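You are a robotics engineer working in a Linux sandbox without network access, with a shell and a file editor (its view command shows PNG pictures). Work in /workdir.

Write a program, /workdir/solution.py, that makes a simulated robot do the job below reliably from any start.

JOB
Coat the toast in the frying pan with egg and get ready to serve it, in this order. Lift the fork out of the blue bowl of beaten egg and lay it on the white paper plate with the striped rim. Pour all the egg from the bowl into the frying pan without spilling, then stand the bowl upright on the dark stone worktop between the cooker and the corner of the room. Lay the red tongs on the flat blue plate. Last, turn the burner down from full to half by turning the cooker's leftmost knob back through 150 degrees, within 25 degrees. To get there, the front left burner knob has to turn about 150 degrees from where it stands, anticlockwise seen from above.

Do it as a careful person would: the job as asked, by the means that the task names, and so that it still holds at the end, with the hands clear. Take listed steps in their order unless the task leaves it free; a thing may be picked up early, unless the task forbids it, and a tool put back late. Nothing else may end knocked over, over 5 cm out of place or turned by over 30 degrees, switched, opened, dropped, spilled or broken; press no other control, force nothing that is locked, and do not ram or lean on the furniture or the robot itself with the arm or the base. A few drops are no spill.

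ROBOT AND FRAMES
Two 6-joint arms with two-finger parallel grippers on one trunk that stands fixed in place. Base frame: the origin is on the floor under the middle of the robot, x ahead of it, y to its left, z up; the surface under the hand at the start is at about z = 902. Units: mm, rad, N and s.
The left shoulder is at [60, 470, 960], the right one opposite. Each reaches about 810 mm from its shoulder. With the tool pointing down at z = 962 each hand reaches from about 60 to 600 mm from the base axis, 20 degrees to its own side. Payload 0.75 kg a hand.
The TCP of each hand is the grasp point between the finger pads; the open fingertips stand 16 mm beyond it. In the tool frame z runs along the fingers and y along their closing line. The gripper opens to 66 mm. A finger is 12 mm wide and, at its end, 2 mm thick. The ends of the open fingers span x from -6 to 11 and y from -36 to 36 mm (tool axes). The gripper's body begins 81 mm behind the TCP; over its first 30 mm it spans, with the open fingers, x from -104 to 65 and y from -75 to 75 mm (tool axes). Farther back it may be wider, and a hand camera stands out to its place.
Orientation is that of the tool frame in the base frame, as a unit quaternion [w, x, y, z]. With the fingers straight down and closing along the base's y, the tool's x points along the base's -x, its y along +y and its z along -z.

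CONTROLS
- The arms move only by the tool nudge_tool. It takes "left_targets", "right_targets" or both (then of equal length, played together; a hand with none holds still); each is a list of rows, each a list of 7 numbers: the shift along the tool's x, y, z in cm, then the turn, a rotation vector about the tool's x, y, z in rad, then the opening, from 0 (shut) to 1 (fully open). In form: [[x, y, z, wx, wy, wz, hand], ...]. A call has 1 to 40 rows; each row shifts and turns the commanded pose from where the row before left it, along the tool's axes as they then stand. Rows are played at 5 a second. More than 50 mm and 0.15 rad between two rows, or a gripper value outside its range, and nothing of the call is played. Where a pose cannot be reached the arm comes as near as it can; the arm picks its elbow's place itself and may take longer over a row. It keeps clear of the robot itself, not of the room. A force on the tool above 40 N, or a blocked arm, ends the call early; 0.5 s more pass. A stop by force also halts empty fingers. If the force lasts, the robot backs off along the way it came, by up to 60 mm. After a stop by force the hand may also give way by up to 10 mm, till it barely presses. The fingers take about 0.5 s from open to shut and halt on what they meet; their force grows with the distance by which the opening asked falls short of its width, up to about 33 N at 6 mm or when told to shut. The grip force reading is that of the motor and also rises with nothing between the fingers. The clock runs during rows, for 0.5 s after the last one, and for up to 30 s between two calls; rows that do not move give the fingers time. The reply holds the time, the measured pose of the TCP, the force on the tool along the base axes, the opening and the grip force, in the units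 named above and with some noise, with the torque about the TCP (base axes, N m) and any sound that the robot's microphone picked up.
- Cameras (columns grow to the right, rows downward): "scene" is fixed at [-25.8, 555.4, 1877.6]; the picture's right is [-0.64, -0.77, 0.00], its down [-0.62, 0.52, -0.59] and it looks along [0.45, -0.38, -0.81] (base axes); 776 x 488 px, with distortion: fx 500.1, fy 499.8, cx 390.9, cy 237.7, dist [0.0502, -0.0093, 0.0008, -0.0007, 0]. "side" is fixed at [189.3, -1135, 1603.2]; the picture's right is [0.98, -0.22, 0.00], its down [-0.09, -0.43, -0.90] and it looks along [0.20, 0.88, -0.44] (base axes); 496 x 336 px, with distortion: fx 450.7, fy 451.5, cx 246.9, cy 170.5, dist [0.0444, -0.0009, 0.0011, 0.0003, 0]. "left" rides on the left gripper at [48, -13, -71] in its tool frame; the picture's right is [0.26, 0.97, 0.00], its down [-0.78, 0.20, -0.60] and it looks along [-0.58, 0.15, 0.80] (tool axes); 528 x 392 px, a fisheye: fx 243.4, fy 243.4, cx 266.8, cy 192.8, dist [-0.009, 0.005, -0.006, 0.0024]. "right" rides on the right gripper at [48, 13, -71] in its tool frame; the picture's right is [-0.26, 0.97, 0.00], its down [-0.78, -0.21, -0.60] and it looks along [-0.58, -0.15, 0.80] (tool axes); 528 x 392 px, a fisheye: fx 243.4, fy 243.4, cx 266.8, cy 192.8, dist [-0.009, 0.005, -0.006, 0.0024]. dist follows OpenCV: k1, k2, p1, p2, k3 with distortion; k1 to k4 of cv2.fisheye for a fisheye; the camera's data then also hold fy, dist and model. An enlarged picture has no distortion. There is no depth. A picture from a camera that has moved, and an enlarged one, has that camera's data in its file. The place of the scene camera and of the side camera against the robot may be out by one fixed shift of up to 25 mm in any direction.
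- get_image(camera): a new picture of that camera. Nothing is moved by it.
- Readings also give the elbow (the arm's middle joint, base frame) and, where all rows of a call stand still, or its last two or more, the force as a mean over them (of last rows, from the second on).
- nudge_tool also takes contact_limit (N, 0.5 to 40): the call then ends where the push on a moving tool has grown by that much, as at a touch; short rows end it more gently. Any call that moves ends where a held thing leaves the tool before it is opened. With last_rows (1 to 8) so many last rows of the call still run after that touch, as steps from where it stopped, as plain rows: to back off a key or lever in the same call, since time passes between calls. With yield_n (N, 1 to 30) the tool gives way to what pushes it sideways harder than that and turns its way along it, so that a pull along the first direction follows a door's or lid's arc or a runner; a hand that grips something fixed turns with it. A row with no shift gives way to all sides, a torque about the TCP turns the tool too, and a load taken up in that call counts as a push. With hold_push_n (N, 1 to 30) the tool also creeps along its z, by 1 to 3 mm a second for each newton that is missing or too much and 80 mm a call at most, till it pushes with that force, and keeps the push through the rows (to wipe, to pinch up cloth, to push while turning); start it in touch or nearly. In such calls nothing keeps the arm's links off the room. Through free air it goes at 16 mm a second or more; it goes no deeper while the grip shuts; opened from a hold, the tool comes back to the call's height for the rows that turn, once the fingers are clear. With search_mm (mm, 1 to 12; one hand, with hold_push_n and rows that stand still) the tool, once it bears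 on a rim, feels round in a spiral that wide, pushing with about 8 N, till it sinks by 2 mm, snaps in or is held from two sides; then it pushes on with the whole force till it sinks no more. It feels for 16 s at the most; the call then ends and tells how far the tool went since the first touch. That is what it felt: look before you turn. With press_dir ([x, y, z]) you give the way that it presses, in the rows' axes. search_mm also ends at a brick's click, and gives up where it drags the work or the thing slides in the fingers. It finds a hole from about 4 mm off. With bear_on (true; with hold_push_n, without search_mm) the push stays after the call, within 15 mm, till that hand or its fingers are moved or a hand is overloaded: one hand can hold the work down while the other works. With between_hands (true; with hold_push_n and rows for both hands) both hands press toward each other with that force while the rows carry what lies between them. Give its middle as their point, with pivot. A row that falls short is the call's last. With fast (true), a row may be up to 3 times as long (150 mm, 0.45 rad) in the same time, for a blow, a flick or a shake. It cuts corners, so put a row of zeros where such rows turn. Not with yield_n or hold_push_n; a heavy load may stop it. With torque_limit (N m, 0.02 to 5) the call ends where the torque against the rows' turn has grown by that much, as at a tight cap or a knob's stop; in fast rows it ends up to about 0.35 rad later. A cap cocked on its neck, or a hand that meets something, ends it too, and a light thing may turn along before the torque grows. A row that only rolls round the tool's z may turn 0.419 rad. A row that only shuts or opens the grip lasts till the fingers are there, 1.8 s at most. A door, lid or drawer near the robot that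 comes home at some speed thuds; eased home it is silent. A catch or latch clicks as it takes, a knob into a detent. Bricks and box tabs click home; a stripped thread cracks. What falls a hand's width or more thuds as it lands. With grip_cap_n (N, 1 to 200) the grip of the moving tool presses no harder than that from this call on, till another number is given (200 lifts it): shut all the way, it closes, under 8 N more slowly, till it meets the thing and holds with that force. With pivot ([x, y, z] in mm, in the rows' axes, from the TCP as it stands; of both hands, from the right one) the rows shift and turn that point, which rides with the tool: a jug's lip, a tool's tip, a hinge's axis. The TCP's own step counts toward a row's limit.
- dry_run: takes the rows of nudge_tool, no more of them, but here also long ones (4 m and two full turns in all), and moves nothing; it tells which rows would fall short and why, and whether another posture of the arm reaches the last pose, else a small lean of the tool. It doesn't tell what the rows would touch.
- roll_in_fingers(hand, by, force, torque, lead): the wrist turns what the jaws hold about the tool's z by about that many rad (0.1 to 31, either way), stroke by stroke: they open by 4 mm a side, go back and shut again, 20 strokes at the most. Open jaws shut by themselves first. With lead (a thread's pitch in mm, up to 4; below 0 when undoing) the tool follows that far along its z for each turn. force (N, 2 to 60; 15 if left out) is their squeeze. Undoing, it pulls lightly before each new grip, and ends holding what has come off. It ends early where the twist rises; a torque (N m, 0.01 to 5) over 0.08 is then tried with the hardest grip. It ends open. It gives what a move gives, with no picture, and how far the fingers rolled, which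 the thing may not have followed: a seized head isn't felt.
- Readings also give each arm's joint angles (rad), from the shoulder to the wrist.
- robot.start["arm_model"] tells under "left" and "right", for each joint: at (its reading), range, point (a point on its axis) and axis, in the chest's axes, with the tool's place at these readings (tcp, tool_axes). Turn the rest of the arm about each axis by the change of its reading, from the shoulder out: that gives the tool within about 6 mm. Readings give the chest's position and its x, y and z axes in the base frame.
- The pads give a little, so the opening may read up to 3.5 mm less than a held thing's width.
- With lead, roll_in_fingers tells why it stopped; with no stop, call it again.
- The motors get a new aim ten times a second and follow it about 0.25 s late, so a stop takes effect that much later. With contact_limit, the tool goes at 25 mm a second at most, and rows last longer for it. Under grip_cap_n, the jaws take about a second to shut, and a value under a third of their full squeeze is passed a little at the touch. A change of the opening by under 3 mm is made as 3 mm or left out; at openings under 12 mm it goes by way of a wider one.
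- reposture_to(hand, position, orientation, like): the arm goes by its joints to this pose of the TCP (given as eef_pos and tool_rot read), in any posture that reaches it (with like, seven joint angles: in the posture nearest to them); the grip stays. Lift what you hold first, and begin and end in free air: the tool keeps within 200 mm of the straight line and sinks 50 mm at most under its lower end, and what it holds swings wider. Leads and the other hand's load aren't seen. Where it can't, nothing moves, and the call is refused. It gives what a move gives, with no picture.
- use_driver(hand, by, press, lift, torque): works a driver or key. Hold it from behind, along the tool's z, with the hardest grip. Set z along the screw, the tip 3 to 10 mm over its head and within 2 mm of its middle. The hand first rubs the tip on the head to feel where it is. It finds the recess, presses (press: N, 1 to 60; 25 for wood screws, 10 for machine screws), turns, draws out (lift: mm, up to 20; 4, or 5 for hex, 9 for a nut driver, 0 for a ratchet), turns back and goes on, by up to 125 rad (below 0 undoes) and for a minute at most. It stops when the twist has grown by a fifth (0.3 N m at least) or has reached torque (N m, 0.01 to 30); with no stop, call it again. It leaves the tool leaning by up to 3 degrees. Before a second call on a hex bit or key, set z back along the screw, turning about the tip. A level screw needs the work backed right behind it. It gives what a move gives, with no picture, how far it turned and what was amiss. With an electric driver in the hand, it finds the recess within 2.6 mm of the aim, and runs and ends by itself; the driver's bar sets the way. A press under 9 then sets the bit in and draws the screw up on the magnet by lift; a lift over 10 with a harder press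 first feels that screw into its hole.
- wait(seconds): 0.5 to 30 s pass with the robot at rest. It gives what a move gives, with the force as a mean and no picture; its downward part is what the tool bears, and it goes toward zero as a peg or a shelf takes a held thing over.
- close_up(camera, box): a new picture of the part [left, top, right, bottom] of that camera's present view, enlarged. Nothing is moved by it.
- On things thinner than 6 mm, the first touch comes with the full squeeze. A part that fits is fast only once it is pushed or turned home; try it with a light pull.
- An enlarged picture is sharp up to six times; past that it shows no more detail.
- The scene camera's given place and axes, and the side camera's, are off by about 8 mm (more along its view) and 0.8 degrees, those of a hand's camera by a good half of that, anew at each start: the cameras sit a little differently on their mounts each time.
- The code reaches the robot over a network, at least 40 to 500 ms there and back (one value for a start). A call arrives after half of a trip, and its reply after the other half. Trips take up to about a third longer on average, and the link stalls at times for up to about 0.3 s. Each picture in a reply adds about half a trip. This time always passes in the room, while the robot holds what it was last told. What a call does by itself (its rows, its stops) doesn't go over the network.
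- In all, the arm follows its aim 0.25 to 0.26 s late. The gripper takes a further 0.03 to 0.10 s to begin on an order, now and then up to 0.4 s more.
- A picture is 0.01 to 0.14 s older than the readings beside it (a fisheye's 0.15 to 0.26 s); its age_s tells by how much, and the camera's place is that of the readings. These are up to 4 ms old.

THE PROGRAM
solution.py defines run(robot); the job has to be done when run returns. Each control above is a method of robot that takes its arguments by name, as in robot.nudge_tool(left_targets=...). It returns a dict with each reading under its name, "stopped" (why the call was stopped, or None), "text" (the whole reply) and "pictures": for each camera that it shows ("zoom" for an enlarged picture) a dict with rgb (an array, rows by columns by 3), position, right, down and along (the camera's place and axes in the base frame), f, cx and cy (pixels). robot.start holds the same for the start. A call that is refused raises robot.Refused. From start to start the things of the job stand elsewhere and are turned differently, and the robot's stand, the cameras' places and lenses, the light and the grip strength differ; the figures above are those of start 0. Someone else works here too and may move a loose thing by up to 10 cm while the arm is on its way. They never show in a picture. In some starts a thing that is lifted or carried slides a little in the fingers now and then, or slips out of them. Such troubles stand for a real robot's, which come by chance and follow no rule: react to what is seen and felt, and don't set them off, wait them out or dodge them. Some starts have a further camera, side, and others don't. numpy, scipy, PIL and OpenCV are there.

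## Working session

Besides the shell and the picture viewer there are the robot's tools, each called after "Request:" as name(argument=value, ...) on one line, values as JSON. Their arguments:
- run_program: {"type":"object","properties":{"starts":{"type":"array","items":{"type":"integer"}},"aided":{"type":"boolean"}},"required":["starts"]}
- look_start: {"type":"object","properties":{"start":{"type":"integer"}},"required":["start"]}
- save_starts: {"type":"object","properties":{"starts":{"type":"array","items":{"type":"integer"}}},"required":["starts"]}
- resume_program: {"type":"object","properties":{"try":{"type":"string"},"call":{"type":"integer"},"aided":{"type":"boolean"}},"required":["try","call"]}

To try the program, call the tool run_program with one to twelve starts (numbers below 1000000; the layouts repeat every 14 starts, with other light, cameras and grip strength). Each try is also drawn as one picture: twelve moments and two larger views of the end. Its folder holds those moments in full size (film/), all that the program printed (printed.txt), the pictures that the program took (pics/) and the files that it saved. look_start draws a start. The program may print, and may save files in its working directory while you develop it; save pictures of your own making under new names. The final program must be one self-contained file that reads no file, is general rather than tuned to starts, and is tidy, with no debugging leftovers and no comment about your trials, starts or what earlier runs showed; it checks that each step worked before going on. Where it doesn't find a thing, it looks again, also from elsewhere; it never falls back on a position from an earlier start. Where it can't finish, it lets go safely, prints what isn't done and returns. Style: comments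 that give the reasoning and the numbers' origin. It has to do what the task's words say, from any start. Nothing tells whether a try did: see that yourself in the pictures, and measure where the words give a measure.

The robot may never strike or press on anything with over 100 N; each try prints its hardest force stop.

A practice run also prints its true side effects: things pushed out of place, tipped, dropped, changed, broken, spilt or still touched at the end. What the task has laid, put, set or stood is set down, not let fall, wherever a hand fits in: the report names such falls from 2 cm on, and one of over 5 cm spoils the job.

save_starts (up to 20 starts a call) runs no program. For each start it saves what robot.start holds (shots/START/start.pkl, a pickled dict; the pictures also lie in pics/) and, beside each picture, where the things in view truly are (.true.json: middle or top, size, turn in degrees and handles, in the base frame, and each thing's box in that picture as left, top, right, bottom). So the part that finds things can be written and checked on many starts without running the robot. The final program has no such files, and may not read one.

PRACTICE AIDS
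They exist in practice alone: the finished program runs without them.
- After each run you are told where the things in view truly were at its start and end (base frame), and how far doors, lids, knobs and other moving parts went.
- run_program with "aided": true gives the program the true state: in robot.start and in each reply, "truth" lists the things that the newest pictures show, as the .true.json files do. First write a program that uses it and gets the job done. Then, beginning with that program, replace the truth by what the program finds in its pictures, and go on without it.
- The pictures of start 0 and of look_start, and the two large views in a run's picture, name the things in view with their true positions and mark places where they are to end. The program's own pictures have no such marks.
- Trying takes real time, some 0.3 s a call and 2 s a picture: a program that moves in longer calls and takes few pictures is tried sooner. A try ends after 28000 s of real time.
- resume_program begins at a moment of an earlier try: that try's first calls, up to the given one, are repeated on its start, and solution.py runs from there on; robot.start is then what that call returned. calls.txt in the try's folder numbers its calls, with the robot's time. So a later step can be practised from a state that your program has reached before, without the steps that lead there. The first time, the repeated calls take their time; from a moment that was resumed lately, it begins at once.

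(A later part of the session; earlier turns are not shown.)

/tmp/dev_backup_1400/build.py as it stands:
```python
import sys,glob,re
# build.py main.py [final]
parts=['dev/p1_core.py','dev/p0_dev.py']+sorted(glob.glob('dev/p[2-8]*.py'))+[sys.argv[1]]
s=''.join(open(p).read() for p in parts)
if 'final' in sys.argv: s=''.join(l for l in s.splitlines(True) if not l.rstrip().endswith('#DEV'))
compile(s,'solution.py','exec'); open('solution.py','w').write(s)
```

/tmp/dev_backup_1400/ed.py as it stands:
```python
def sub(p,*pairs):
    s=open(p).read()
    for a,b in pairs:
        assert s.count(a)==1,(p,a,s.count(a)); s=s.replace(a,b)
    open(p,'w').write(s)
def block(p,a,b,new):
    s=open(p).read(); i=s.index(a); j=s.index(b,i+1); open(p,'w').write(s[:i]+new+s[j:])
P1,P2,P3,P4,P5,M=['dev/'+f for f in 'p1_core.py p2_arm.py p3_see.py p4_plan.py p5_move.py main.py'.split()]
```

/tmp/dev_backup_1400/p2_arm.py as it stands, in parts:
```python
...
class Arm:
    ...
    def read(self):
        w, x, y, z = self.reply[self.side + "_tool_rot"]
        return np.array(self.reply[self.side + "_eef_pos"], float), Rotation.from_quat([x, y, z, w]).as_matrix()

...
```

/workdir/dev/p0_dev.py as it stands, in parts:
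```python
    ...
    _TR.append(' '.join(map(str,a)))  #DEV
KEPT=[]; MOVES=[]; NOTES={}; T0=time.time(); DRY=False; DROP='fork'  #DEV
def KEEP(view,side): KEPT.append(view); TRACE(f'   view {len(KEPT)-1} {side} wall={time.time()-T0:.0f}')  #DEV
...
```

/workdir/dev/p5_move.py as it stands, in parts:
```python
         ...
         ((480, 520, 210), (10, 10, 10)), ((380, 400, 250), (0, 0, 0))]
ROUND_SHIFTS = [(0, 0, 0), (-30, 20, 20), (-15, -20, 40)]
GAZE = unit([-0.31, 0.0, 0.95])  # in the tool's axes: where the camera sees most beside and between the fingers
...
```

```bash
cd /workdir && python3 - <<'E'
exec(open('dev/ed.py').read())
sub(P5,("ROUND_SHIFTS = [(0, 0, 0), (-30, 20, 20), (-15, -20, 40)]","ROUND_SHIFTS = [(0, 0, 0), (-30, 20, 20), (-30, -20, 0)]  # for further rounds; higher up the wrist is at its limit"))
sub('dev/p0_dev.py',("DROP='fork'","DROP=False"))
E
python3 dev/build.py dev/main.py && python3 dev/lint.py | tail -3; sed -n 200,400p dev/p1_core.py
```

```text
unused local right in turn_knob
unused globals ['ys', 'z']
long []
    def way_margin(self, a, b):
        """The least margin on the straight way between two poses."""
        way = [between(a, b, s) for s in np.linspace(0, 1, 7)]
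        return -np.inf if self.passes_end(way) else min(self.margin(*pose) for pose in way[1:-1])


# ---------------------------------------------------------------- pictures

# Shares of a colour in the whole brightness, so that they hold in any light; the 40 tames the grain in the dark.
COLOURS = {
    "blue": lambda r, g, b: (b - r) / (r + g + b + 40),
    "deep blue": lambda r, g, b: np.clip((b - r) / (r + g + b + 40), 0, 0.15),  # shading on blue then makes no edge
    "yellow": lambda r, g, b: (np.minimum(r, g) - b) / (r + g + b + 40),
    "golden": lambda r, g, b: np.minimum(r - b, 3 * (r - g) - 1.5 * (g - b)) / (r + g + b + 100),  # toast, wood
    "red": lambda r, g, b: (r - np.maximum(g, b)) / (r + g + b + 40),
    "white": lambda r, g, b: np.minimum(np.minimum(r, g), b) / 255,
    "light": lambda r, g, b: (r + g + b) / 765,
    "r+g": lambda r, g, b: (r + g) / 510,
    "b-r": lambda r, g, b: (b - r) / 255,
}

# One finger as four cross-sections (tool axes, y from its inner face), measured in pictures, plus 2 mm all round.
FINGER = np.array([[[x, y, z] for x in xs for y in ys] for z, xs, ys in [
    (18, (-7, 11), (-2, 5)), (0, (-12, 17), (-2, 12)), (-45, (-27, 34), (1, 29)), (-78, (-22, 32), (4, 34))]], float)


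class View:
    """A hand camera's fisheye picture with the camera's pose (C, R), which follows the arm's calibration."""

    def __init__(self, picture, chain, read, opening):
        self.rgb = np.ascontiguousarray(picture["rgb"])
        self.f = np.array([picture["f"], picture["fy"]], float)
        self.centre = np.array([picture["cx"], picture["cy"]], float)
        self.dist = np.r_[picture["dist"][::-1], 1]
        axes = Rotation.from_matrix(np.array([picture[k] for k in ("right", "down", "along")]).T).as_matrix()
        self.chain, self.read, self.opening = chain, read, opening
        self.mount = compose(invert(read), (np.array(picture["position"], float), axes))
        self.place()

    def place(self):
        self.C, self.R = self.chain.camera_pose(self.read, self.mount, self.chain.errors)
        self.tool = self.chain.true_pose(*self.read)
        self.layers = {}

    def layer(self, name):
        """One of the COLOURS as an image, with NaN where the fingers or the lens's black corners hide the room."""
        if name not in self.layers:
            image = COLOURS[name](*self.rgb.astype(np.float32).transpose(2, 0, 1))
            self.layers[name] = np.where(self.hidden(), np.float32("nan"), image)
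        return self.layers[name]

    def hidden(self):
        if "hidden" not in self.layers:
            rows, columns = np.indices(self.rgb.shape[:2])
            mask = (np.hypot(columns - self.centre[0], rows - self.centre[1]) > 1.08 * self.f[0]).astype(np.uint8)
            for side in (-1, 1):
                corners = placed(self.tool, (FINGER + [0, self.opening / 2, 0]) * [1, side, 1])
                # Straight edges bend in a fisheye, so the finger is filled in as many thin slices.
                steps = np.linspace(0, len(corners) - 1, 25)
                slices = [corners[int(s)] + s % 1 * (corners[int(np.ceil(s))] - corners[int(s)]) for s in steps]
                for pair in zip(slices, slices[1:]):
                    pixels = np.clip(self.project(np.vstack(pair)), -3000, 3000).astype(np.int32)
                    cv2.fillConvexPoly(mask, cv2.convexHull(pixels), 1)
            self.layers["hidden"] = mask > 0
        return self.layers["hidden"]

    def bearings(self, pixels):
        """Unit rays through pixels, in the camera's axes."""
        xy = (np.asarray(pixels, float).reshape(-1, 2) - self.centre) / self.f
        a = bent = norm(xy, axis=1) + 1e-12
        for _ in range(6):
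            a = bent / np.polyval(self.dist, a * a)
        return np.c_[xy * (np.sin(a) / bent)[:, None], np.cos(a)]

    def project(self, points):
        c = (points - self.C) @ self.R
        r = norm(c[..., :2], axis=-1, keepdims=True) + 1e-12
        a = np.minimum(np.arctan2(r, c[..., 2:]), 1.5)
        return c[..., :2] * a * np.polyval(self.dist, a * a) / r * self.f + self.centre

    def sample(self, points, name=None):
        """A layer's values at a 2-D grid of points, NaN where they aren't seen."""
        uv = self.project(points).astype(np.float32)
        if name is None: return cv2.remap(self.rgb, uv[..., 0], uv[..., 1], cv2.INTER_LINEAR)  #DEV
        return cv2.remap(self.layer(name), uv[..., 0], uv[..., 1], cv2.INTER_LINEAR, borderValue=float("nan"))


# ---------------------------------------------------------------- calibration

def feature_tracks(views):
    """Points of the room seen in three views or more, as lists of (view number, bearing)."""
    sift = cv2.SIFT_create(nfeatures=1500, contrastThreshold=0.012, enable_precise_upscale=True)
    found = []
    for view in views:
        keys, desc = sift.detectAndCompute(cv2.cvtColor(view.rgb, cv2.COLOR_RGB2GRAY), None)
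        if desc is None:
            keys, desc = [], np.zeros((0, 128), np.float32)
        pixels = np.array([k.pt for k in keys]).reshape(-1, 2)
        found.append((pixels, view.bearings(pixels), np.sqrt(desc / (desc.sum(1, keepdims=True) + 1e-6))))
    parent = {}

    def root(node):
        while parent.setdefault(node, node) != node:
            node = parent[node]
        return node

    for i, (pix_i, ray_i, desc_i) in enumerate(found):
        for j, (pix_j, ray_j, desc_j) in enumerate(found[:i]):
            if min(len(pix_i), len(pix_j)) < 20:
                continue
            alike = desc_i @ desc_j.T
            a, b = np.arange(len(pix_i)), alike.argmax(1)
            second, best = np.sqrt(np.maximum(2 - 2 * np.partition(alike, -2, axis=1)[:, -2:], 1e-9)).T
            keep = (alike.argmax(0)[b] == a) & (best < 0.8 * second)  # mutual, and Lowe's ratio test
            keep &= norm(pix_i - pix_j[b], axis=1) > 3  # what stays put in the picture is the fingers
            wi, wj = ray_i @ views[i].R.T, ray_j[b] @ views[j].R.T
            # The readings are good to some degrees (0.15 rad allowed), which already rules out wild matches.
            keep &= np.abs((unit(np.cross(wi, views[j].C - views[i].C)) * wj).sum(1)) < 0.15
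            keep &= ((wi * wj).sum(1) > 0.6) & (ray_i[:, 2] > 0.3) & (ray_j[b, 2] > 0.3)
            a, b = a[keep], b[keep]
            if len(a) < 14:
                continue
            inliers = cv2.findEssentialMat(ray_i[a, :2] / ray_i[a, 2:], ray_j[b, :2] / ray_j[b, 2:], np.eye(3),
                                           cv2.USAC_MAGSAC, 0.999, 0.004)[1]  # 0.004 rad is one pixel
            if inliers is not None and inliers.sum() >= 12:
                for u, v in zip(a[inliers.ravel() > 0], b[inliers.ravel() > 0]):
                    parent[root((i, u))] = root((j, v))
    groups = {}
    for node in list(parent):
        groups.setdefault(root(node), []).append(node)
    return [[(i, found[i][1][u]) for i, u in group] for group in groups.values()
            if len(group) >= 3 and len({i for i, _ in group}) == len(group)]


def calibrate(chain, views):
    """Bundle adjustment: find the joint and mount errors under which all views agree on the room's points.

    Returns, for each view, how many of its points then lie within a pixel of where they should.
    """
    points, seen_in, seen_point, bearings = [], [], [], []
    for track in feature_tracks(views):
        origins = np.array([views[i].C for i, _ in track])
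        rays = np.array([views[i].R @ b for i, b in track])
        across = np.eye(3) - rays[:, :, None] * rays[:, None, :]
        if np.linalg.eigvalsh(across.sum(0))[0] < 0.01:  # rays nearly parallel: no depth
            continue
        x = np.linalg.solve(across.sum(0), np.einsum("nij,nj->i", across, origins))
        if (unit(x - origins) * rays).sum(1).min() > 0.98 and norm(x - origins, axis=1).min() > 80:
            seen_in += [i for i, _ in track]
            bearings += [b for _, b in track]
            seen_point += [len(points)] * len(track)
            points.append(x)
    n = len(views)
    if len(points) < 30:
        return np.zeros(n, int)
    X, vi, pi, bearings = np.array(points), np.array(seen_in), np.array(seen_point), np.array(bearings)
    errors, own = chain.errors.copy(), np.zeros((n, 6))
    # Expected sizes: the task's 2 to 6 degrees come from the wrist; a mount is off by some mm and half a degree.
    # Each view may also stray from the model by a little (own), for the play in the gears.
    spread = np.r_[rad([0.1, 0.7, 0.7, 3, 3, 3]), [5] * 3, rad([0.4] * 3),
                   np.tile([0.5] * 3 + [rad(0.08)] * 3, n), np.full(X.size, 1e3)]
    steps = np.r_[[1e-4] * 6, [1e-2] * 3, [1e-4] * 3]
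    columns = np.c_[np.tile(np.arange(12), (len(vi), 1)), 12 + vi[:, None] * 6 + np.arange(6),
                    12 + own.size + pi[:, None] * 3 + np.arange(3)]
    f = views[0].f[0]
    for round_ in range(25):
        C, R, slope = np.zeros((n, 3)), np.zeros((n, 3, 3)), np.zeros((n, 6, 12))
        for i, v in enumerate(views):
            c, r = chain.camera_pose(v.read, v.mount, errors)
            for k, h in enumerate(steps):
                ck, rk = chain.camera_pose(v.read, v.mount, errors + h * np.eye(12)[k])
                d = rk @ r.T
                slope[i, :, k] = np.r_[ck - c, d[2, 1], d[0, 2], d[1, 0]] / h
            C[i], R[i] = c + own[i, :3], turn(own[i, 3:]) @ r
        to_point = X[pi] - C[vi]
        u, w = unit(to_point), np.einsum("nij,nj->ni", R[vi], bearings)
        miss = norm(u - w, axis=1) * f
        # A Cauchy loss that narrows from 10 pixels to 0.6; a good feature is right to 0.4 pixels.
        weight = f / 0.4 / np.sqrt(1 + (miss / max(0.6, 10 * 0.75 ** round_)) ** 2)
        by_point = (np.eye(3) - u[:, :, None] * u[:, None, :]) / norm(to_point, axis=1)[:, None, None]
        by_pose = np.concatenate([-by_point, np.cross(np.eye(3), w[:, None, :])], 2)
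        blocks = np.concatenate([by_pose @ slope[vi], by_pose, by_point], 2) * weight[:, None, None]
        J = sparse.csr_matrix((blocks.ravel(), (np.repeat(np.arange(3 * len(vi)), 21),
                                                np.repeat(columns, 3, 0).ravel())), (3 * len(vi), len(spread)))
        prior = np.r_[errors, own.ravel(), np.zeros(X.size)] / spread ** 2
        change = -spsolve((J.T @ J + sparse.diags(spread ** -2)).tocsc(),
                          J.T @ ((u - w) * weight[:, None]).ravel() + prior)
        errors += change[:12]
        own += change[12:12 + own.size].reshape(own.shape)
        X += change[-X.size:].reshape(X.shape)
    chain.adopt(errors)
    for view in views:
        view.place()
    calibrate.debug = dict(X=X, own=own, miss=miss, vi=vi, pi=pi)  #DEV
    return np.bincount(vi[miss < 1], minlength=n)
```

Request:
run_program(starts=[40,41,43,44,45,46,47,48,49,50])

```text
start 40: the program ran to its end; ended at 377 s after 153 calls; force stops 0; side effects: none; picture: runs/022_start40/film.png
truly, at the start (base frame, mm): salad fork middle [564.0, 317.0, 930.0], turned -6.0 degrees; paper plate middle [625.0, 598.0, 923.0], turned 61.0 degrees; plastic bowl middle [565.0, 316.0, 943.0], turned -16.0 degrees; frying pan middle [516.0, 75.0, 955.0], turned 155.0 degrees; corner worktop top [700.0, 460.0, 914.0], turned -90.0 degrees; tongs middle [465.0, -235.0, 929.0], turned -90.0 degrees; side plate middle [614.0, -281.0, 924.0], turned -179.0 degrees; front left burner knob middle [350.0, 102.0, 901.0], turned to 300.0 degrees (shut 0.0, open 300.0); front right burner knob middle [350.0, -482.0, 901.0], turned to 0.0 degrees (shut 0.0, open 300.0); rear right burner knob middle [350.0, -393.0, 901.0],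 turned to 0.0 degrees (shut 0.0, open 300.0); oven dial middle [339.0, -285.0, 899.0], turned to 0.0 degrees (shut 0.0, open 280.0); rear left burner knob middle [350.0, 13.0, 901.0], turned to 0.0 degrees (shut 0.0, open 300.0)
truly, at the end (base frame, mm): salad fork middle [611.0, 590.0, 936.0], turned 30.0 degrees; paper plate middle [625.0, 598.0, 923.0], turned 61.0 degrees; plastic bowl middle [575.0, 331.0, 943.0], turned -34.0 degrees; frying pan middle [516.0, 75.0, 955.0], turned 156.0 degrees; corner worktop top [700.0, 460.0, 914.0], turned -90.0 degrees; tongs middle [622.0, -293.0, 946.0], turned -133.0 degrees; side plate middle [614.0, -281.0, 924.0], turned -179.0 degrees; front left burner knob middle [350.0, 102.0, 901.0], turned to 150.8 degrees (shut 0.0, open 300.0); rear right burner knob middle [350.0, -393.0, 901.0], turned to 0.0 degrees (shut 0.0, open 300.0); oven dial middle [339.0, -285.0, 899.0], turned to 0.0 degrees (shut 0.0, open 280.0); front right burner knob middle [350.0, -482.0, 901.0], turned to 0.0 degrees (shut 0.0, open 300.0); coffee maker switch middle [366.0, 738.0, 1126.0], slid to 0.0 (shut 0.0, open 16.0); coffee maker lid middle [364.0, 794.0, 1143.0], turned to -0.0 degrees (shut 0.0, open 95.0); butter pat middle [629.0, 566.0, 921.0]; rear left burner knob middle [350.0, 13.0, 901.0], turned to 0.0 degrees (shut 0.0, open 300.0)
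truly, parts that move: front left burner knob turns from 0 (shut) to 300 (open) degrees: 300 at the start, 150.8 to 300 on the way, 150.8 at the end; front right burner knob turns from 0 (shut) to 300 (open) degrees: 0 at the start, 0 to 0 on the way, 0 at the end; rear right burner knob turns from 0 (shut) to 300 (open) degrees: 0 at the start, 0 to 0 on the way, 0 at the end; oven dial turns from 0 (shut) to 280 (open) degrees: 0 at the start, 0 to 0 on the way, 0 at the end; rear left burner knob turns from 0 (shut) to 300 (open) degrees: 0 at the start, 0 to 0 on the way, 0 at the end; pan cabinet drawer slides from 0 (shut) to 392 (open) mm: 0 at the start, 0 to 0 on the way, 0 at the end; coffee maker switch slides from 0 (shut) to 16 (open) mm: 0 at the start, 0 to 0 on the way, 0 at the end; coffee maker lid turns from 0 (shut) to 95 (open) degrees: -0 at the start, -0 to -0 on the way, -0 at the end

start 41: the program ran to its end; ended at 296 s after 145 calls; force stops 0; side effects: none; picture: runs/022_start41/film.png
truly, at the start (base frame, mm): salad fork middle [564.0, 267.0, 930.0], turned -6.0 degrees; paper plate middle [614.0, 600.0, 923.0], turned -176.0 degrees; plastic bowl middle [565.0, 266.0, 943.0], turned -16.0 degrees; frying pan middle [516.0, 25.0, 955.0], turned 155.0 degrees; corner worktop top [700.0, 410.0, 914.0], turned -90.0 degrees; tongs middle [465.0, -285.0, 929.0], turned -90.0 degrees; side plate middle [642.0, -341.0, 924.0], turned 88.0 degrees; front left burner knob middle [350.0, 52.0, 901.0], turned to 300.0 degrees (shut 0.0, open 300.0); rear right burner knob middle [350.0, -443.0, 901.0], turned to 0.0 degrees (shut 0.0, open 300.0); front right burner knob middle [350.0, -532.0, 901.0], turned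 to 0.0 degrees (shut 0.0, open 300.0); oven dial middle [339.0, -335.0, 899.0], turned to 0.0 degrees (shut 0.0, open 280.0); rear left burner knob middle [350.0, -37.0, 901.0], turned to 0.0 degrees (shut 0.0, open 300.0)
truly, at the end (base frame, mm): salad fork middle [604.0, 587.0, 936.0], turned 45.0 degrees; paper plate middle [614.0, 600.0, 923.0], turned -176.0 degrees; plastic bowl middle [570.0, 281.0, 943.0], turned -32.0 degrees; frying pan middle [516.0, 25.0, 955.0], turned 155.0 degrees; corner worktop top [700.0, 410.0, 914.0], turned -90.0 degrees; tongs middle [657.0, -335.0, 946.0], turned -46.0 degrees; side plate middle [642.0, -341.0, 924.0], turned 88.0 degrees; front left burner knob middle [350.0, 52.0, 901.0], turned to 149.8 degrees (shut 0.0, open 300.0); oven dial middle [339.0, -335.0, 899.0], turned to 0.0 degrees (shut 0.0, open 280.0); rear right burner knob middle [350.0, -443.0, 901.0], turned to 0.0 degrees (shut 0.0, open 300.0); front right burner knob middle [350.0, -532.0, 901.0], turned to 0.0 degrees (shut 0.0, open 300.0); coffee maker lid middle [364.0, 744.0, 1143.0], turned to -0.0 degrees (shut 0.0, open 95.0); steel carafe middle [376.0, 734.0, 980.0], turned -32.0 degrees; rear left burner knob middle [350.0, -37.0, 901.0], turned to 0.0 degrees (shut 0.0, open 300.0); coffee maker middle [356.0, 785.0, 1026.0], turned 10.0 degrees
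truly, parts that move: front left burner knob turns from 0 (shut) to 300 (open) degrees: 300 at the start, 149.8 to 300 on the way, 149.8 at the end; rear right burner knob turns from 0 (shut) to 300 (open) degrees: 0 at the start, 0 to 0 on the way, 0 at the end; front right burner knob turns from 0 (shut) to 300 (open) degrees: 0 at the start, 0 to 0 on the way, 0 at the end; oven dial turns from 0 (shut) to 280 (open) degrees: 0 at the start, 0 to 0 on the way, 0 at the end; rear left burner knob turns from 0 (shut) to 300 (open) degrees: 0 at the start, 0 to 0 on the way, 0 at the end; coffee maker lid turns from 0 (shut) to 95 (open) degrees: -0 at the start, -0 to -0 on the way, -0 at the end; right browning dial turns from 0 (shut) to 250 (open) degrees: 100 at the start, 100 to 100 on the way, 100 at the end; coffee maker switch slides from 0 (shut) to 16 (open) mm: 0 at the start, 0 to 0 on the way, 0 at the end

start 43: the program ran to its end; ended at 416 s after 183 calls; force stops 0; side effects: none; picture: runs/022_start43/film.png
truly, at the start (base frame, mm): salad fork middle [514.0, 267.0, 930.0], turned -6.0 degrees; paper plate middle [555.0, 573.0, 923.0], turned 144.0 degrees; plastic bowl middle [515.0, 266.0, 943.0], turned -16.0 degrees; frying pan middle [466.0, 25.0, 955.0], turned 155.0 degrees; corner worktop top [650.0, 410.0, 914.0], turned -90.0 degrees; tongs middle [415.0, -285.0, 929.0], turned -90.0 degrees; side plate middle [570.0, -270.0, 924.0], turned -90.0 degrees; front left burner knob middle [300.0, 52.0, 901.0], turned to 300.0 degrees (shut 0.0, open 300.0); rear right burner knob middle [300.0, -443.0, 901.0], turned to 0.0 degrees (shut 0.0, open 300.0); front right burner knob middle [300.0, -532.0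, 901.0], turned to 0.0 degrees (shut 0.0, open 300.0); oven dial middle [289.0, -335.0, 899.0], turned to 0.0 degrees (shut 0.0, open 280.0); rear left burner knob middle [300.0, -37.0, 901.0], turned to 0.0 degrees (shut 0.0, open 300.0); buttered toast middle [539.0, -8.0, 926.0]
truly, at the end (base frame, mm): salad fork middle [588.0, 612.0, 928.0], turned 49.0 degrees; paper plate middle [555.0, 573.0, 923.0], turned 144.0 degrees; plastic bowl middle [526.0, 275.0, 943.0], turned -1.0 degrees; frying pan middle [466.0, 25.0, 955.0], turned 155.0 degrees; corner worktop top [650.0, 410.0, 914.0], turned -90.0 degrees; tongs middle [580.0, -259.0, 946.0], turned -29.0 degrees; side plate middle [570.0, -270.0, 924.0], turned -90.0 degrees; front left burner knob middle [300.0, 52.0, 901.0], turned to 147.1 degrees (shut 0.0, open 300.0); oven dial middle [289.0, -335.0, 899.0], turned to 0.0 degrees (shut 0.0, open 280.0); rear right burner knob middle [300.0, -443.0, 901.0], turned to 0.0 degrees (shut 0.0, open 300.0); front right burner knob middle [300.0, -532.0, 901.0], turned to 0.0 degrees (shut 0.0, open 300.0); coffee maker switch middle [316.0, 688.0, 1126.0], slid to 0.0 (shut 0.0, open 16.0); coffee maker lid middle [314.0, 744.0, 1143.0], turned to -0.0 degrees (shut 0.0, open 95.0); steel carafe middle [326.0, 734.0, 980.0], turned -32.0 degrees; rear left burner knob middle [300.0, -37.0, 901.0], turned to 0.0 degrees (shut 0.0, open 300.0); butter pat middle [587.0, 573.0, 921.0]
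truly, parts that move: front left burner knob turns from 0 (shut) to 300 (open) degrees: 300 at the start, 147.1 to 300 on the way, 147.1 at the end; rear right burner knob turns from 0 (shut) to 300 (open) degrees: 0 at the start, 0 to 0 on the way, 0 at the end; front right burner knob turns from 0 (shut) to 300 (open) degrees: 0 at the start, 0 to 0 on the way, 0 at the end; oven dial turns from 0 (shut) to 280 (open) degrees: 0 at the start, 0 to 0 on the way, 0 at the end; rear left burner knob turns from 0 (shut) to 300 (open) degrees: 0 at the start, 0 to 0 on the way, 0 at the end; coffee maker lid turns from 0 (shut) to 95 (open) degrees: -0 at the start, -0 to -0 on the way, -0 at the end; coffee maker switch slides from 0 (shut) to 16 (open) mm: 0 at the start, 0 to 0 on the way, 0 at the end; right browning dial turns from 0 (shut) to 250 (open) degrees: 100 at the start, 100 to 100 on the way, 100 at the end

start 44: the program ran to its end; ended at 313 s after 151 calls; force stops 0; side effects: none; picture: runs/022_start44/film.png
truly, at the start (base frame, mm): salad fork middle [514.0, 267.0, 930.0], turned -6.0 degrees; paper plate middle [459.0, 484.0, 923.0], turned -175.0 degrees; plastic bowl middle [515.0, 266.0, 943.0], turned -16.0 degrees; frying pan middle [466.0, 25.0, 955.0], turned 155.0 degrees; corner worktop top [650.0, 410.0, 914.0], turned -90.0 degrees; tongs middle [415.0, -285.0, 929.0], turned -90.0 degrees; side plate middle [581.0, -330.0, 924.0], turned -9.0 degrees; front left burner knob middle [300.0, 52.0, 901.0], turned to 300.0 degrees (shut 0.0, open 300.0); rear right burner knob middle [300.0, -443.0, 901.0], turned to 0.0 degrees (shut 0.0, open 300.0); front right burner knob middle [300.0, -532.0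, 901.0], turned to 0.0 degrees (shut 0.0, open 300.0); oven dial middle [289.0, -335.0, 899.0], turned to 0.0 degrees (shut 0.0, open 280.0); rear left burner knob middle [300.0, -37.0, 901.0], turned to 0.0 degrees (shut 0.0, open 300.0); buttered toast middle [539.0, -8.0, 926.0]
truly, at the end (base frame, mm): salad fork middle [446.0, 496.0, 936.0], turned -45.0 degrees; paper plate middle [459.0, 484.0, 923.0], turned -175.0 degrees; plastic bowl middle [521.0, 279.0, 943.0], turned -2.0 degrees; frying pan middle [466.0, 25.0, 955.0], turned 155.0 degrees; corner worktop top [650.0, 410.0, 914.0], turned -90.0 degrees; tongs middle [595.0, -320.0, 946.0], turned -46.0 degrees; side plate middle [581.0, -330.0, 924.0], turned -9.0 degrees; front left burner knob middle [300.0, 52.0, 901.0], turned to 150.9 degrees (shut 0.0, open 300.0); oven dial middle [289.0, -335.0, 899.0], turned to 0.0 degrees (shut 0.0, open 280.0); rear right burner knob middle [300.0, -443.0, 901.0], turned to 0.0 degrees (shut 0.0, open 300.0); front right burner knob middle [300.0, -532.0, 901.0], turned to 0.0 degrees (shut 0.0, open 300.0); butter pat middle [484.0, 505.0, 921.0]; coffee maker lid middle [314.0, 744.0, 1143.0], turned to -0.0 degrees (shut 0.0, open 95.0); steel carafe middle [326.0, 734.0, 980.0], turned -32.0 degrees; rear left burner knob middle [300.0, -37.0, 901.0], turned to 0.0 degrees (shut 0.0, open 300.0); coffee maker middle [306.0, 785.0, 1026.0], turned 10.0 degrees
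truly, parts that move: front left burner knob turns from 0 (shut) to 300 (open) degrees: 300 at the start, 150.9 to 300 on the way, 150.9 at the end; rear right burner knob turns from 0 (shut) to 300 (open) degrees: 0 at the start, 0 to 0 on the way, 0 at the end; front right burner knob turns from 0 (shut) to 300 (open) degrees: 0 at the start, 0 to 0 on the way, 0 at the end; oven dial turns from 0 (shut) to 280 (open) degrees: 0 at the start, 0 to 0 on the way, 0 at the end; rear left burner knob turns from 0 (shut) to 300 (open) degrees: 0 at the start, 0 to 0 on the way, 0 at the end; coffee maker lid turns from 0 (shut) to 95 (open) degrees: -0 at the start, -0 to -0 on the way, -0 at the end; coffee maker switch slides from 0 (shut) to 16 (open) mm: 0 at the start, 0 to 0 on the way, 0 at the end; right browning dial turns from 0 (shut) to 250 (open) degrees: 100 at the start, 100 to 100 on the way, 100 at the end

start 45: the program ran to its end; ended at 164 s after 85 calls; force stops 0; side effects: salad fork was let fall 5 cm into its place; picture: runs/022_start45/film.png
truly, at the start (base frame, mm): salad fork middle [564.0, 267.0, 930.0], turned -6.0 degrees; paper plate middle [536.0, 539.0, 923.0], turned 93.0 degrees; plastic bowl middle [565.0, 266.0, 943.0], turned -16.0 degrees; frying pan middle [516.0, 25.0, 955.0], turned 155.0 degrees; corner worktop top [700.0, 410.0, 914.0], turned -90.0 degrees; tongs middle [465.0, -285.0, 929.0], turned -90.0 degrees; side plate middle [608.0, -330.0, 924.0], turned -93.0 degrees; front left burner knob middle [350.0, 52.0, 901.0], turned to 300.0 degrees (shut 0.0, open 300.0); coffee maker switch middle [366.0, 688.0, 1126.0], slid to 0.0 (shut 0.0, open 16.0); rear right burner knob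 middle [350.0, -443.0, 901.0], turned to 0.0 degrees (shut 0.0, open 300.0); front right burner knob middle [350.0, -532.0, 901.0], turned to 0.0 degrees (shut 0.0, open 300.0); coffee maker lid middle [364.0, 744.0, 1143.0], turned to -0.0 degrees (shut 0.0, open 95.0); oven dial middle [339.0, -335.0, 899.0], turned to 0.0 degrees (shut 0.0, open 280.0); steel carafe middle [376.0, 734.0, 980.0], turned -32.0 degrees; butter pat middle [556.0, 513.0, 921.0]; coffee maker middle [356.0, 785.0, 1026.0], turned 10.0 degrees
truly, at the end (base frame, mm): salad fork middle [516.0, 282.0, 959.0], turned -33.0 degrees; paper plate middle [536.0, 539.0, 923.0], turned 93.0 degrees; plastic bowl middle [565.0, 266.0, 943.0], turned -16.0 degrees; frying pan middle [516.0, 25.0, 955.0], turned 155.0 degrees; corner worktop top [700.0, 410.0, 914.0], turned -90.0 degrees; tongs middle [465.0, -285.0, 929.0], turned -90.0 degrees; side plate middle [608.0, -330.0, 924.0], turned -93.0 degrees; front left burner knob middle [350.0, 52.0, 901.0], turned to 300.0 degrees (shut 0.0, open 300.0); oven dial middle [339.0, -335.0, 899.0], turned to 0.0 degrees (shut 0.0, open 280.0); rear right burner knob middle [350.0, -443.0, 901.0], turned to 0.0 degrees (shut 0.0, open 300.0); front right burner knob middle [350.0, -532.0, 901.0], turned to 0.0 degrees (shut 0.0, open 300.0); coffee maker switch middle [366.0, 688.0, 1126.0], slid to 0.0 (shut 0.0, open 16.0); butter pat middle [556.0, 513.0, 921.0]; coffee maker lid middle [364.0, 744.0, 1143.0], turned to -0.0 degrees (shut 0.0, open 95.0); steel carafe middle [376.0, 734.0, 980.0], turned -32.0 degrees; rear left burner knob middle [350.0, -37.0, 901.0], turned to 0.0 degrees (shut 0.0, open 300.0)
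truly, parts that move: front left burner knob turns from 0 (shut) to 300 (open) degrees: 300 at the start, 300 to 300 on the way, 300 at the end; coffee maker switch slides from 0 (shut) to 16 (open) mm: 0 at the start, 0 to 0 on the way, 0 at the end; rear right burner knob turns from 0 (shut) to 300 (open) degrees: 0 at the start, 0 to 0 on the way, 0 at the end; front right burner knob turns from 0 (shut) to 300 (open) degrees: 0 at the start, 0 to 0 on the way, 0 at the end; coffee maker lid turns from 0 (shut) to 95 (open) degrees: -0 at the start, -0 to -0 on the way, -0 at the end; oven dial turns from 0 (shut) to 280 (open) degrees: 0 at the start, 0 to 0 on the way, 0 at the end; rear left burner knob turns from 0 (shut) to 300 (open) degrees: 0 at the start, 0 to 0 on the way, 0 at the end; pan cabinet drawer slides from 0 (shut) to 392 (open) mm: 0 at the start, 0 to 0 on the way, 0 at the end
Stopped while laying the fork on the paper plate: the fork or the plate is out of reach.
Not done: laying the fork on the paper plate; pouring the egg into the pan; standing the bowl on the worktop; laying the tongs on the blue plate; turning the burner down

start 46: the program ran to its end; ended at 304 s after 154 calls; force stops 0; side effects: none; picture: runs/022_start46/film.png
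truly, at the start (base frame, mm): salad fork middle [564.0, 267.0, 930.0], turned -6.0 degrees; paper plate middle [584.0, 514.0, 923.0], turned 0.0 degrees; plastic bowl middle [565.0, 266.0, 943.0], turned -16.0 degrees; frying pan middle [516.0, 25.0, 955.0], turned 155.0 degrees; corner worktop top [700.0, 410.0, 914.0], turned -90.0 degrees; tongs middle [465.0, -285.0, 929.0], turned -90.0 degrees; side plate middle [618.0, -324.0, 924.0], turned -95.0 degrees; front left burner knob middle [350.0, 52.0, 901.0], turned to 300.0 degrees (shut 0.0, open 300.0); rear right burner knob middle [350.0, -443.0, 901.0], turned to 0.0 degrees (shut 0.0, open 300.0); front right burner knob middle [350.0, -532.0, 901.0], turned to 0.0 degrees (shut 0.0, open 300.0); coffee maker lid middle [364.0, 744.0, 1143.0], turned to -0.0 degrees (shut 0.0, open 95.0); oven dial middle [339.0, -335.0, 899.0], turned to 0.0 degrees (shut 0.0, open 280.0); steel carafe middle [376.0, 734.0, 980.0], turned -32.0 degrees; butter pat middle [557.0, 496.0, 921.0]; coffee maker middle [356.0, 785.0, 1026.0], turned 10.0 degrees; pink cloth middle [369.0, 774.0, 915.0], its own corners [[262.0, 859.0, 916.0], [283.0, 676.0, 915.0], [463.0, 694.0, 917.0], [443.0, 877.0, 916.0]], 100% lying open
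truly, at the end (base frame, mm): salad fork middle [575.0, 520.0, 936.0], turned -30.0 degrees; paper plate middle [584.0, 514.0, 923.0], turned 0.0 degrees; plastic bowl middle [564.0, 281.0, 943.0], turned -3.0 degrees; frying pan middle [516.0, 25.0, 955.0], turned 156.0 degrees; corner worktop top [700.0, 410.0, 914.0], turned -90.0 degrees; tongs middle [629.0, -313.0, 946.0], turned -30.0 degrees; side plate middle [618.0, -324.0, 924.0], turned -95.0 degrees; front left burner knob middle [350.0, 52.0, 901.0], turned to 150.5 degrees (shut 0.0, open 300.0); oven dial middle [339.0, -335.0, 899.0], turned to 0.0 degrees (shut 0.0, open 280.0); rear right burner knob middle [350.0, -443.0, 901.0], turned to 0.0 degrees (shut 0.0, open 300.0); front right burner knob middle [350.0, -532.0, 901.0], turned to 0.0 degrees (shut 0.0, open 300.0); butter pat middle [558.0, 495.0, 921.0]; coffee maker lid middle [364.0, 744.0, 1143.0], turned to -0.0 degrees (shut 0.0, open 95.0); steel carafe middle [376.0, 734.0, 980.0], turned -32.0 degrees; rear left burner knob middle [350.0, -37.0, 901.0], turned to 0.0 degrees (shut 0.0, open 300.0); coffee maker middle [356.0, 785.0, 1026.0], turned 10.0 degrees
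truly, parts that move: front left burner knob turns from 0 (shut) to 300 (open) degrees: 300 at the start, 150.5 to 300 on the way, 150.5 at the end; rear right burner knob turns from 0 (shut) to 300 (open) degrees: 0 at the start, 0 to 0 on the way, 0 at the end; front right burner knob turns from 0 (shut) to 300 (open) degrees: 0 at the start, 0 to 0 on the way, 0 at the end; coffee maker lid turns from 0 (shut) to 95 (open) degrees: -0 at the start, -0 to -0 on the way, -0 at the end; oven dial turns from 0 (shut) to 280 (open) degrees: 0 at the start, 0 to 0 on the way, 0 at the end; rear left burner knob turns from 0 (shut) to 300 (open) degrees: 0 at the start, 0 to 0 on the way, 0 at the end; right browning dial turns from 0 (shut) to 250 (open) degrees: 100 at the start, 100 to 100 on the way, 100 at the end; coffee maker switch slides from 0 (shut) to 16 (open) mm: 0 at the start, 0 to 0 on the way, 0 at the end

start 47: the program ran to its end; ended at 304 s after 144 calls; force stops 0; side effects: none; picture: runs/022_start47/film.png
truly, at the start (base frame, mm): salad fork middle [564.0, 267.0, 930.0], turned -6.0 degrees; paper plate middle [533.0, 519.0, 923.0], turned 72.0 degrees; plastic bowl middle [565.0, 266.0, 943.0], turned -16.0 degrees; frying pan middle [516.0, 25.0, 955.0], turned 155.0 degrees; corner worktop top [700.0, 410.0, 914.0], turned -90.0 degrees; tongs middle [465.0, -285.0, 929.0], turned -90.0 degrees; side plate middle [620.0, -270.0, 924.0], turned -90.0 degrees; front left burner knob middle [350.0, 52.0, 901.0], turned to 300.0 degrees (shut 0.0, open 300.0); rear right burner knob middle [350.0, -443.0, 901.0], turned to 0.0 degrees (shut 0.0, open 300.0); front right burner knob middle [350.0, -532.0,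 901.0], turned to 0.0 degrees (shut 0.0, open 300.0); oven dial middle [339.0, -335.0, 899.0], turned to 0.0 degrees (shut 0.0, open 280.0); rear left burner knob middle [350.0, -37.0, 901.0], turned to 0.0 degrees (shut 0.0, open 300.0)
truly, at the end (base frame, mm): salad fork middle [522.0, 519.0, 936.0], turned 1.0 degrees; paper plate middle [533.0, 519.0, 923.0], turned 72.0 degrees; plastic bowl middle [568.0, 284.0, 943.0], turned -3.0 degrees; frying pan middle [516.0, 25.0, 955.0], turned 156.0 degrees; corner worktop top [700.0, 410.0, 914.0], turned -90.0 degrees; tongs middle [612.0, -258.0, 946.0], turned 44.0 degrees; side plate middle [620.0, -270.0, 924.0], turned -90.0 degrees; front left burner knob middle [350.0, 52.0, 901.0], turned to 149.7 degrees (shut 0.0, open 300.0); oven dial middle [339.0, -335.0, 899.0], turned to 0.0 degrees (shut 0.0, open 280.0); rear right burner knob middle [350.0, -443.0, 901.0], turned to 0.0 degrees (shut 0.0, open 300.0); front right burner knob middle [350.0, -532.0, 901.0], turned to 0.0 degrees (shut 0.0, open 300.0); coffee maker switch middle [366.0, 688.0, 1126.0], slid to 0.0 (shut 0.0, open 16.0); butter pat middle [543.0, 488.0, 921.0]; coffee maker lid middle [364.0, 744.0, 1143.0], turned to -0.0 degrees (shut 0.0, open 95.0); steel carafe middle [376.0, 734.0, 980.0], turned -32.0 degrees; rear left burner knob middle [350.0, -37.0, 901.0], turned to 0.0 degrees (shut 0.0, open 300.0)
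truly, parts that move: front left burner knob turns from 0 (shut) to 300 (open) degrees: 300 at the start, 149.7 to 300 on the way, 149.7 at the end; rear right burner knob turns from 0 (shut) to 300 (open) degrees: 0 at the start, 0 to 0 on the way, 0 at the end; front right burner knob turns from 0 (shut) to 300 (open) degrees: 0 at the start, 0 to 0 on the way, 0 at the end; oven dial turns from 0 (shut) to 280 (open) degrees: 0 at the start, 0 to 0 on the way, 0 at the end; rear left burner knob turns from 0 (shut) to 300 (open) degrees: 0 at the start, 0 to 0 on the way, 0 at the end; coffee maker switch slides from 0 (shut) to 16 (open) mm: 0 at the start, 0 to 0 on the way, 0 at the end; coffee maker lid turns from 0 (shut) to 95 (open) degrees: -0 at the start, -0 to -0 on the way, -0 at the end; pan cabinet drawer slides from 0 (shut) to 392 (open) mm: 0 at the start, 0 to 0 on the way, 0 at the end

start 48: the program ran to its end; ended at 280 s after 146 calls; force stops 0; side effects: none; picture: runs/022_start48/film.png
truly, at the start (base frame, mm): salad fork middle [514.0, 267.0, 930.0], turned -6.0 degrees; paper plate middle [549.0, 593.0, 923.0], turned 30.0 degrees; plastic bowl middle [515.0, 266.0, 943.0], turned -16.0 degrees; frying pan middle [466.0, 25.0, 955.0], turned 155.0 degrees; corner worktop top [650.0, 410.0, 914.0], turned -90.0 degrees; tongs middle [415.0, -285.0, 929.0], turned -90.0 degrees; side plate middle [570.0, -270.0, 924.0], turned -90.0 degrees; front left burner knob middle [300.0, 52.0, 901.0], turned to 300.0 degrees (shut 0.0, open 300.0); rear right burner knob middle [300.0, -443.0, 901.0], turned to 0.0 degrees (shut 0.0, open 300.0); front right burner knob middle [300.0, -532.0, 901.0], turned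 to 0.0 degrees (shut 0.0, open 300.0); oven dial middle [289.0, -335.0, 899.0], turned to 0.0 degrees (shut 0.0, open 280.0); rear left burner knob middle [300.0, -37.0, 901.0], turned to 0.0 degrees (shut 0.0, open 300.0); buttered toast middle [539.0, -8.0, 926.0]
truly, at the end (base frame, mm): salad fork middle [531.0, 596.0, 936.0], turned -1.0 degrees; paper plate middle [549.0, 593.0, 923.0], turned 30.0 degrees; plastic bowl middle [529.0, 275.0, 943.0], turned 0.0 degrees; frying pan middle [466.0, 25.0, 955.0], turned 155.0 degrees; corner worktop top [650.0, 410.0, 914.0], turned -90.0 degrees; tongs middle [581.0, -259.0, 946.0], turned -30.0 degrees; side plate middle [570.0, -270.0, 924.0], turned -90.0 degrees; front left burner knob middle [300.0, 52.0, 901.0], turned to 146.9 degrees (shut 0.0, open 300.0); oven dial middle [289.0, -335.0, 899.0], turned to 0.0 degrees (shut 0.0, open 280.0); rear right burner knob middle [300.0, -443.0, 901.0], turned to 0.0 degrees (shut 0.0, open 300.0); front right burner knob middle [300.0, -532.0, 901.0], turned to 0.0 degrees (shut 0.0, open 300.0); coffee maker lid middle [314.0, 744.0, 1143.0], turned to -0.0 degrees (shut 0.0, open 95.0); butter pat middle [535.0, 564.0, 921.0]; steel carafe middle [326.0, 734.0, 980.0], turned -32.0 degrees; rear left burner knob middle [300.0, -37.0, 901.0], turned to 0.0 degrees (shut 0.0, open 300.0); coffee maker middle [306.0, 785.0, 1026.0], turned 10.0 degrees
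truly, parts that move: front left burner knob turns from 0 (shut) to 300 (open) degrees: 300 at the start, 146.9 to 300 on the way, 146.9 at the end; rear right burner knob turns from 0 (shut) to 300 (open) degrees: 0 at the start, 0 to 0 on the way, 0 at the end; front right burner knob turns from 0 (shut) to 300 (open) degrees: 0 at the start, 0 to 0 on the way, 0 at the end; oven dial turns from 0 (shut) to 280 (open) degrees: 0 at the start, 0 to 0 on the way, 0 at the end; rear left burner knob turns from 0 (shut) to 300 (open) degrees: 0 at the start, 0 to 0 on the way, 0 at the end; coffee maker lid turns from 0 (shut) to 95 (open) degrees: -0 at the start, -0 to -0 on the way, -0 at the end; coffee maker switch slides from 0 (shut) to 16 (open) mm: 0 at the start, 0 to 0 on the way, 0 at the end; right browning dial turns from 0 (shut) to 250 (open) degrees: 100 at the start, 100 to 100 on the way, 100 at the end

start 49: the program ran to its end; ended at 292 s after 149 calls; force stops 0; side effects: none; picture: runs/022_start49/film.png
truly, at the start (base frame, mm): salad fork middle [564.0, 267.0, 930.0], turned -6.0 degrees; paper plate middle [525.0, 502.0, 923.0], turned -70.0 degrees; plastic bowl middle [565.0, 266.0, 943.0], turned -16.0 degrees; frying pan middle [516.0, 25.0, 955.0], turned 155.0 degrees; corner worktop top [700.0, 410.0, 914.0], turned -90.0 degrees; tongs middle [465.0, -285.0, 929.0], turned -90.0 degrees; side plate middle [629.0, -314.0, 924.0], turned -103.0 degrees; front left burner knob middle [350.0, 52.0, 901.0], turned to 300.0 degrees (shut 0.0, open 300.0); rear right burner knob middle [350.0, -443.0, 901.0], turned to 0.0 degrees (shut 0.0, open 300.0); front right burner knob middle [350.0, -532.0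, 901.0], turned to 0.0 degrees (shut 0.0, open 300.0); oven dial middle [339.0, -335.0, 899.0], turned to 0.0 degrees (shut 0.0, open 280.0); rear left burner knob middle [350.0, -37.0, 901.0], turned to 0.0 degrees (shut 0.0, open 300.0)
truly, at the end (base frame, mm): salad fork middle [514.0, 495.0, 936.0], turned 30.0 degrees; paper plate middle [525.0, 502.0, 923.0], turned -70.0 degrees; plastic bowl middle [577.0, 275.0, 943.0], turned -3.0 degrees; frying pan middle [516.0, 25.0, 955.0], turned 155.0 degrees; corner worktop top [700.0, 410.0, 914.0], turned -90.0 degrees; tongs middle [617.0, -303.0, 946.0], turned 45.0 degrees; side plate middle [629.0, -314.0, 924.0], turned -103.0 degrees; front left burner knob middle [350.0, 52.0, 901.0], turned to 150.1 degrees (shut 0.0, open 300.0); oven dial middle [339.0, -335.0, 899.0], turned to 0.0 degrees (shut 0.0, open 280.0); rear right burner knob middle [350.0, -443.0, 901.0], turned to 0.0 degrees (shut 0.0, open 300.0); front right burner knob middle [350.0, -532.0, 901.0], turned to 0.0 degrees (shut 0.0, open 300.0); butter pat middle [498.0, 521.0, 921.0]; coffee maker lid middle [364.0, 744.0, 1143.0], turned to -0.0 degrees (shut 0.0, open 95.0); steel carafe middle [376.0, 734.0, 980.0], turned -32.0 degrees; rear left burner knob middle [350.0, -37.0, 901.0], turned to 0.0 degrees (shut 0.0, open 300.0); coffee maker middle [356.0, 785.0, 1026.0], turned 10.0 degrees
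truly, parts that move: front left burner knob turns from 0 (shut) to 300 (open) degrees: 300 at the start, 150.1 to 300 on the way, 150.1 at the end; rear right burner knob turns from 0 (shut) to 300 (open) degrees: 0 at the start, 0 to 0 on the way, 0 at the end; front right burner knob turns from 0 (shut) to 300 (open) degrees: 0 at the start, 0 to 0 on the way, 0 at the end; oven dial turns from 0 (shut) to 280 (open) degrees: 0 at the start, 0 to 0 on the way, 0 at the end; rear left burner knob turns from 0 (shut) to 300 (open) degrees: 0 at the start, 0 to 0 on the way, 0 at the end; coffee maker lid turns from 0 (shut) to 95 (open) degrees: -0 at the start, -0 to -0 on the way, -0 at the end; right browning dial turns from 0 (shut) to 250 (open) degrees: 100 at the start, 100 to 100 on the way, 100 at the end; coffee maker switch slides from 0 (shut) to 16 (open) mm: 0 at the start, 0 to 0 on the way, 0 at the end

start 50: the program ran to its end; ended at 414 s after 172 calls; force stops 0; side effects: none; picture: runs/022_start50/film.png
truly, at the start (base frame, mm): salad fork middle [564.0, 317.0, 930.0], turned -6.0 degrees; paper plate middle [612.0, 586.0, 923.0], turned -14.0 degrees; plastic bowl middle [565.0, 316.0, 943.0], turned -16.0 degrees; frying pan middle [516.0, 75.0, 955.0], turned 155.0 degrees; corner worktop top [700.0, 460.0, 914.0], turned -90.0 degrees; tongs middle [465.0, -235.0, 929.0], turned -90.0 degrees; side plate middle [620.0, -220.0, 924.0], turned -90.0 degrees; front left burner knob middle [350.0, 102.0, 901.0], turned to 300.0 degrees (shut 0.0, open 300.0); front right burner knob middle [350.0, -482.0, 901.0], turned to 0.0 degrees (shut 0.0, open 300.0); rear right burner knob middle [350.0, -393.0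, 901.0], turned to 0.0 degrees (shut 0.0, open 300.0); oven dial middle [339.0, -285.0, 899.0], turned to 0.0 degrees (shut 0.0, open 280.0); rear left burner knob middle [350.0, 13.0, 901.0], turned to 0.0 degrees (shut 0.0, open 300.0); buttered toast middle [589.0, 42.0, 926.0]
truly, at the end (base frame, mm): salad fork middle [598.0, 594.0, 936.0], turned -17.0 degrees; paper plate middle [612.0, 586.0, 923.0], turned -14.0 degrees; plastic bowl middle [574.0, 330.0, 943.0], turned -31.0 degrees; frying pan middle [516.0, 75.0, 955.0], turned 155.0 degrees; corner worktop top [700.0, 460.0, 914.0], turned -90.0 degrees; tongs middle [627.0, -208.0, 946.0], turned -28.0 degrees; side plate middle [620.0, -220.0, 924.0], turned -90.0 degrees; front left burner knob middle [350.0, 102.0, 901.0], turned to 150.2 degrees (shut 0.0, open 300.0); rear right burner knob middle [350.0, -393.0, 901.0], turned to 0.0 degrees (shut 0.0, open 300.0); oven dial middle [339.0, -285.0, 899.0], turned to 0.0 degrees (shut 0.0, open 280.0); front right burner knob middle [350.0, -482.0, 901.0], turned to 0.0 degrees (shut 0.0, open 300.0); coffee maker switch middle [366.0, 738.0, 1126.0], slid to 0.0 (shut 0.0, open 16.0); butter pat middle [579.0, 570.0, 921.0]; coffee maker lid middle [364.0, 794.0, 1143.0], turned to -0.0 degrees (shut 0.0, open 95.0); rear left burner knob middle [350.0, 13.0, 901.0], turned to 0.0 degrees (shut 0.0, open 300.0)
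truly, parts that move: front left burner knob turns from 0 (shut) to 300 (open) degrees: 300 at the start, 150.2 to 300 on the way, 150.2 at the end; front right burner knob turns from 0 (shut) to 300 (open) degrees: 0 at the start, 0 to 0 on the way, 0 at the end; rear right burner knob turns from 0 (shut) to 300 (open) degrees: 0 at the start, 0 to 0 on the way, 0 at the end; oven dial turns from 0 (shut) to 280 (open) degrees: 0 at the start, 0 to 0 on the way, 0 at the end; rear left burner knob turns from 0 (shut) to 300 (open) degrees: 0 at the start, 0 to 0 on the way, 0 at the end; pan cabinet drawer slides from 0 (shut) to 392 (open) mm: 0 at the start, 0 to 0 on the way, 0 at the end; coffee maker switch slides from 0 (shut) to 16 (open) mm: 0 at the start, 0 to 0 on the way, 0 at the end; coffee maker lid turns from 0 (shut) to 95 (open) degrees: -0 at the start, -0 to -0 on the way, -0 at the end
```

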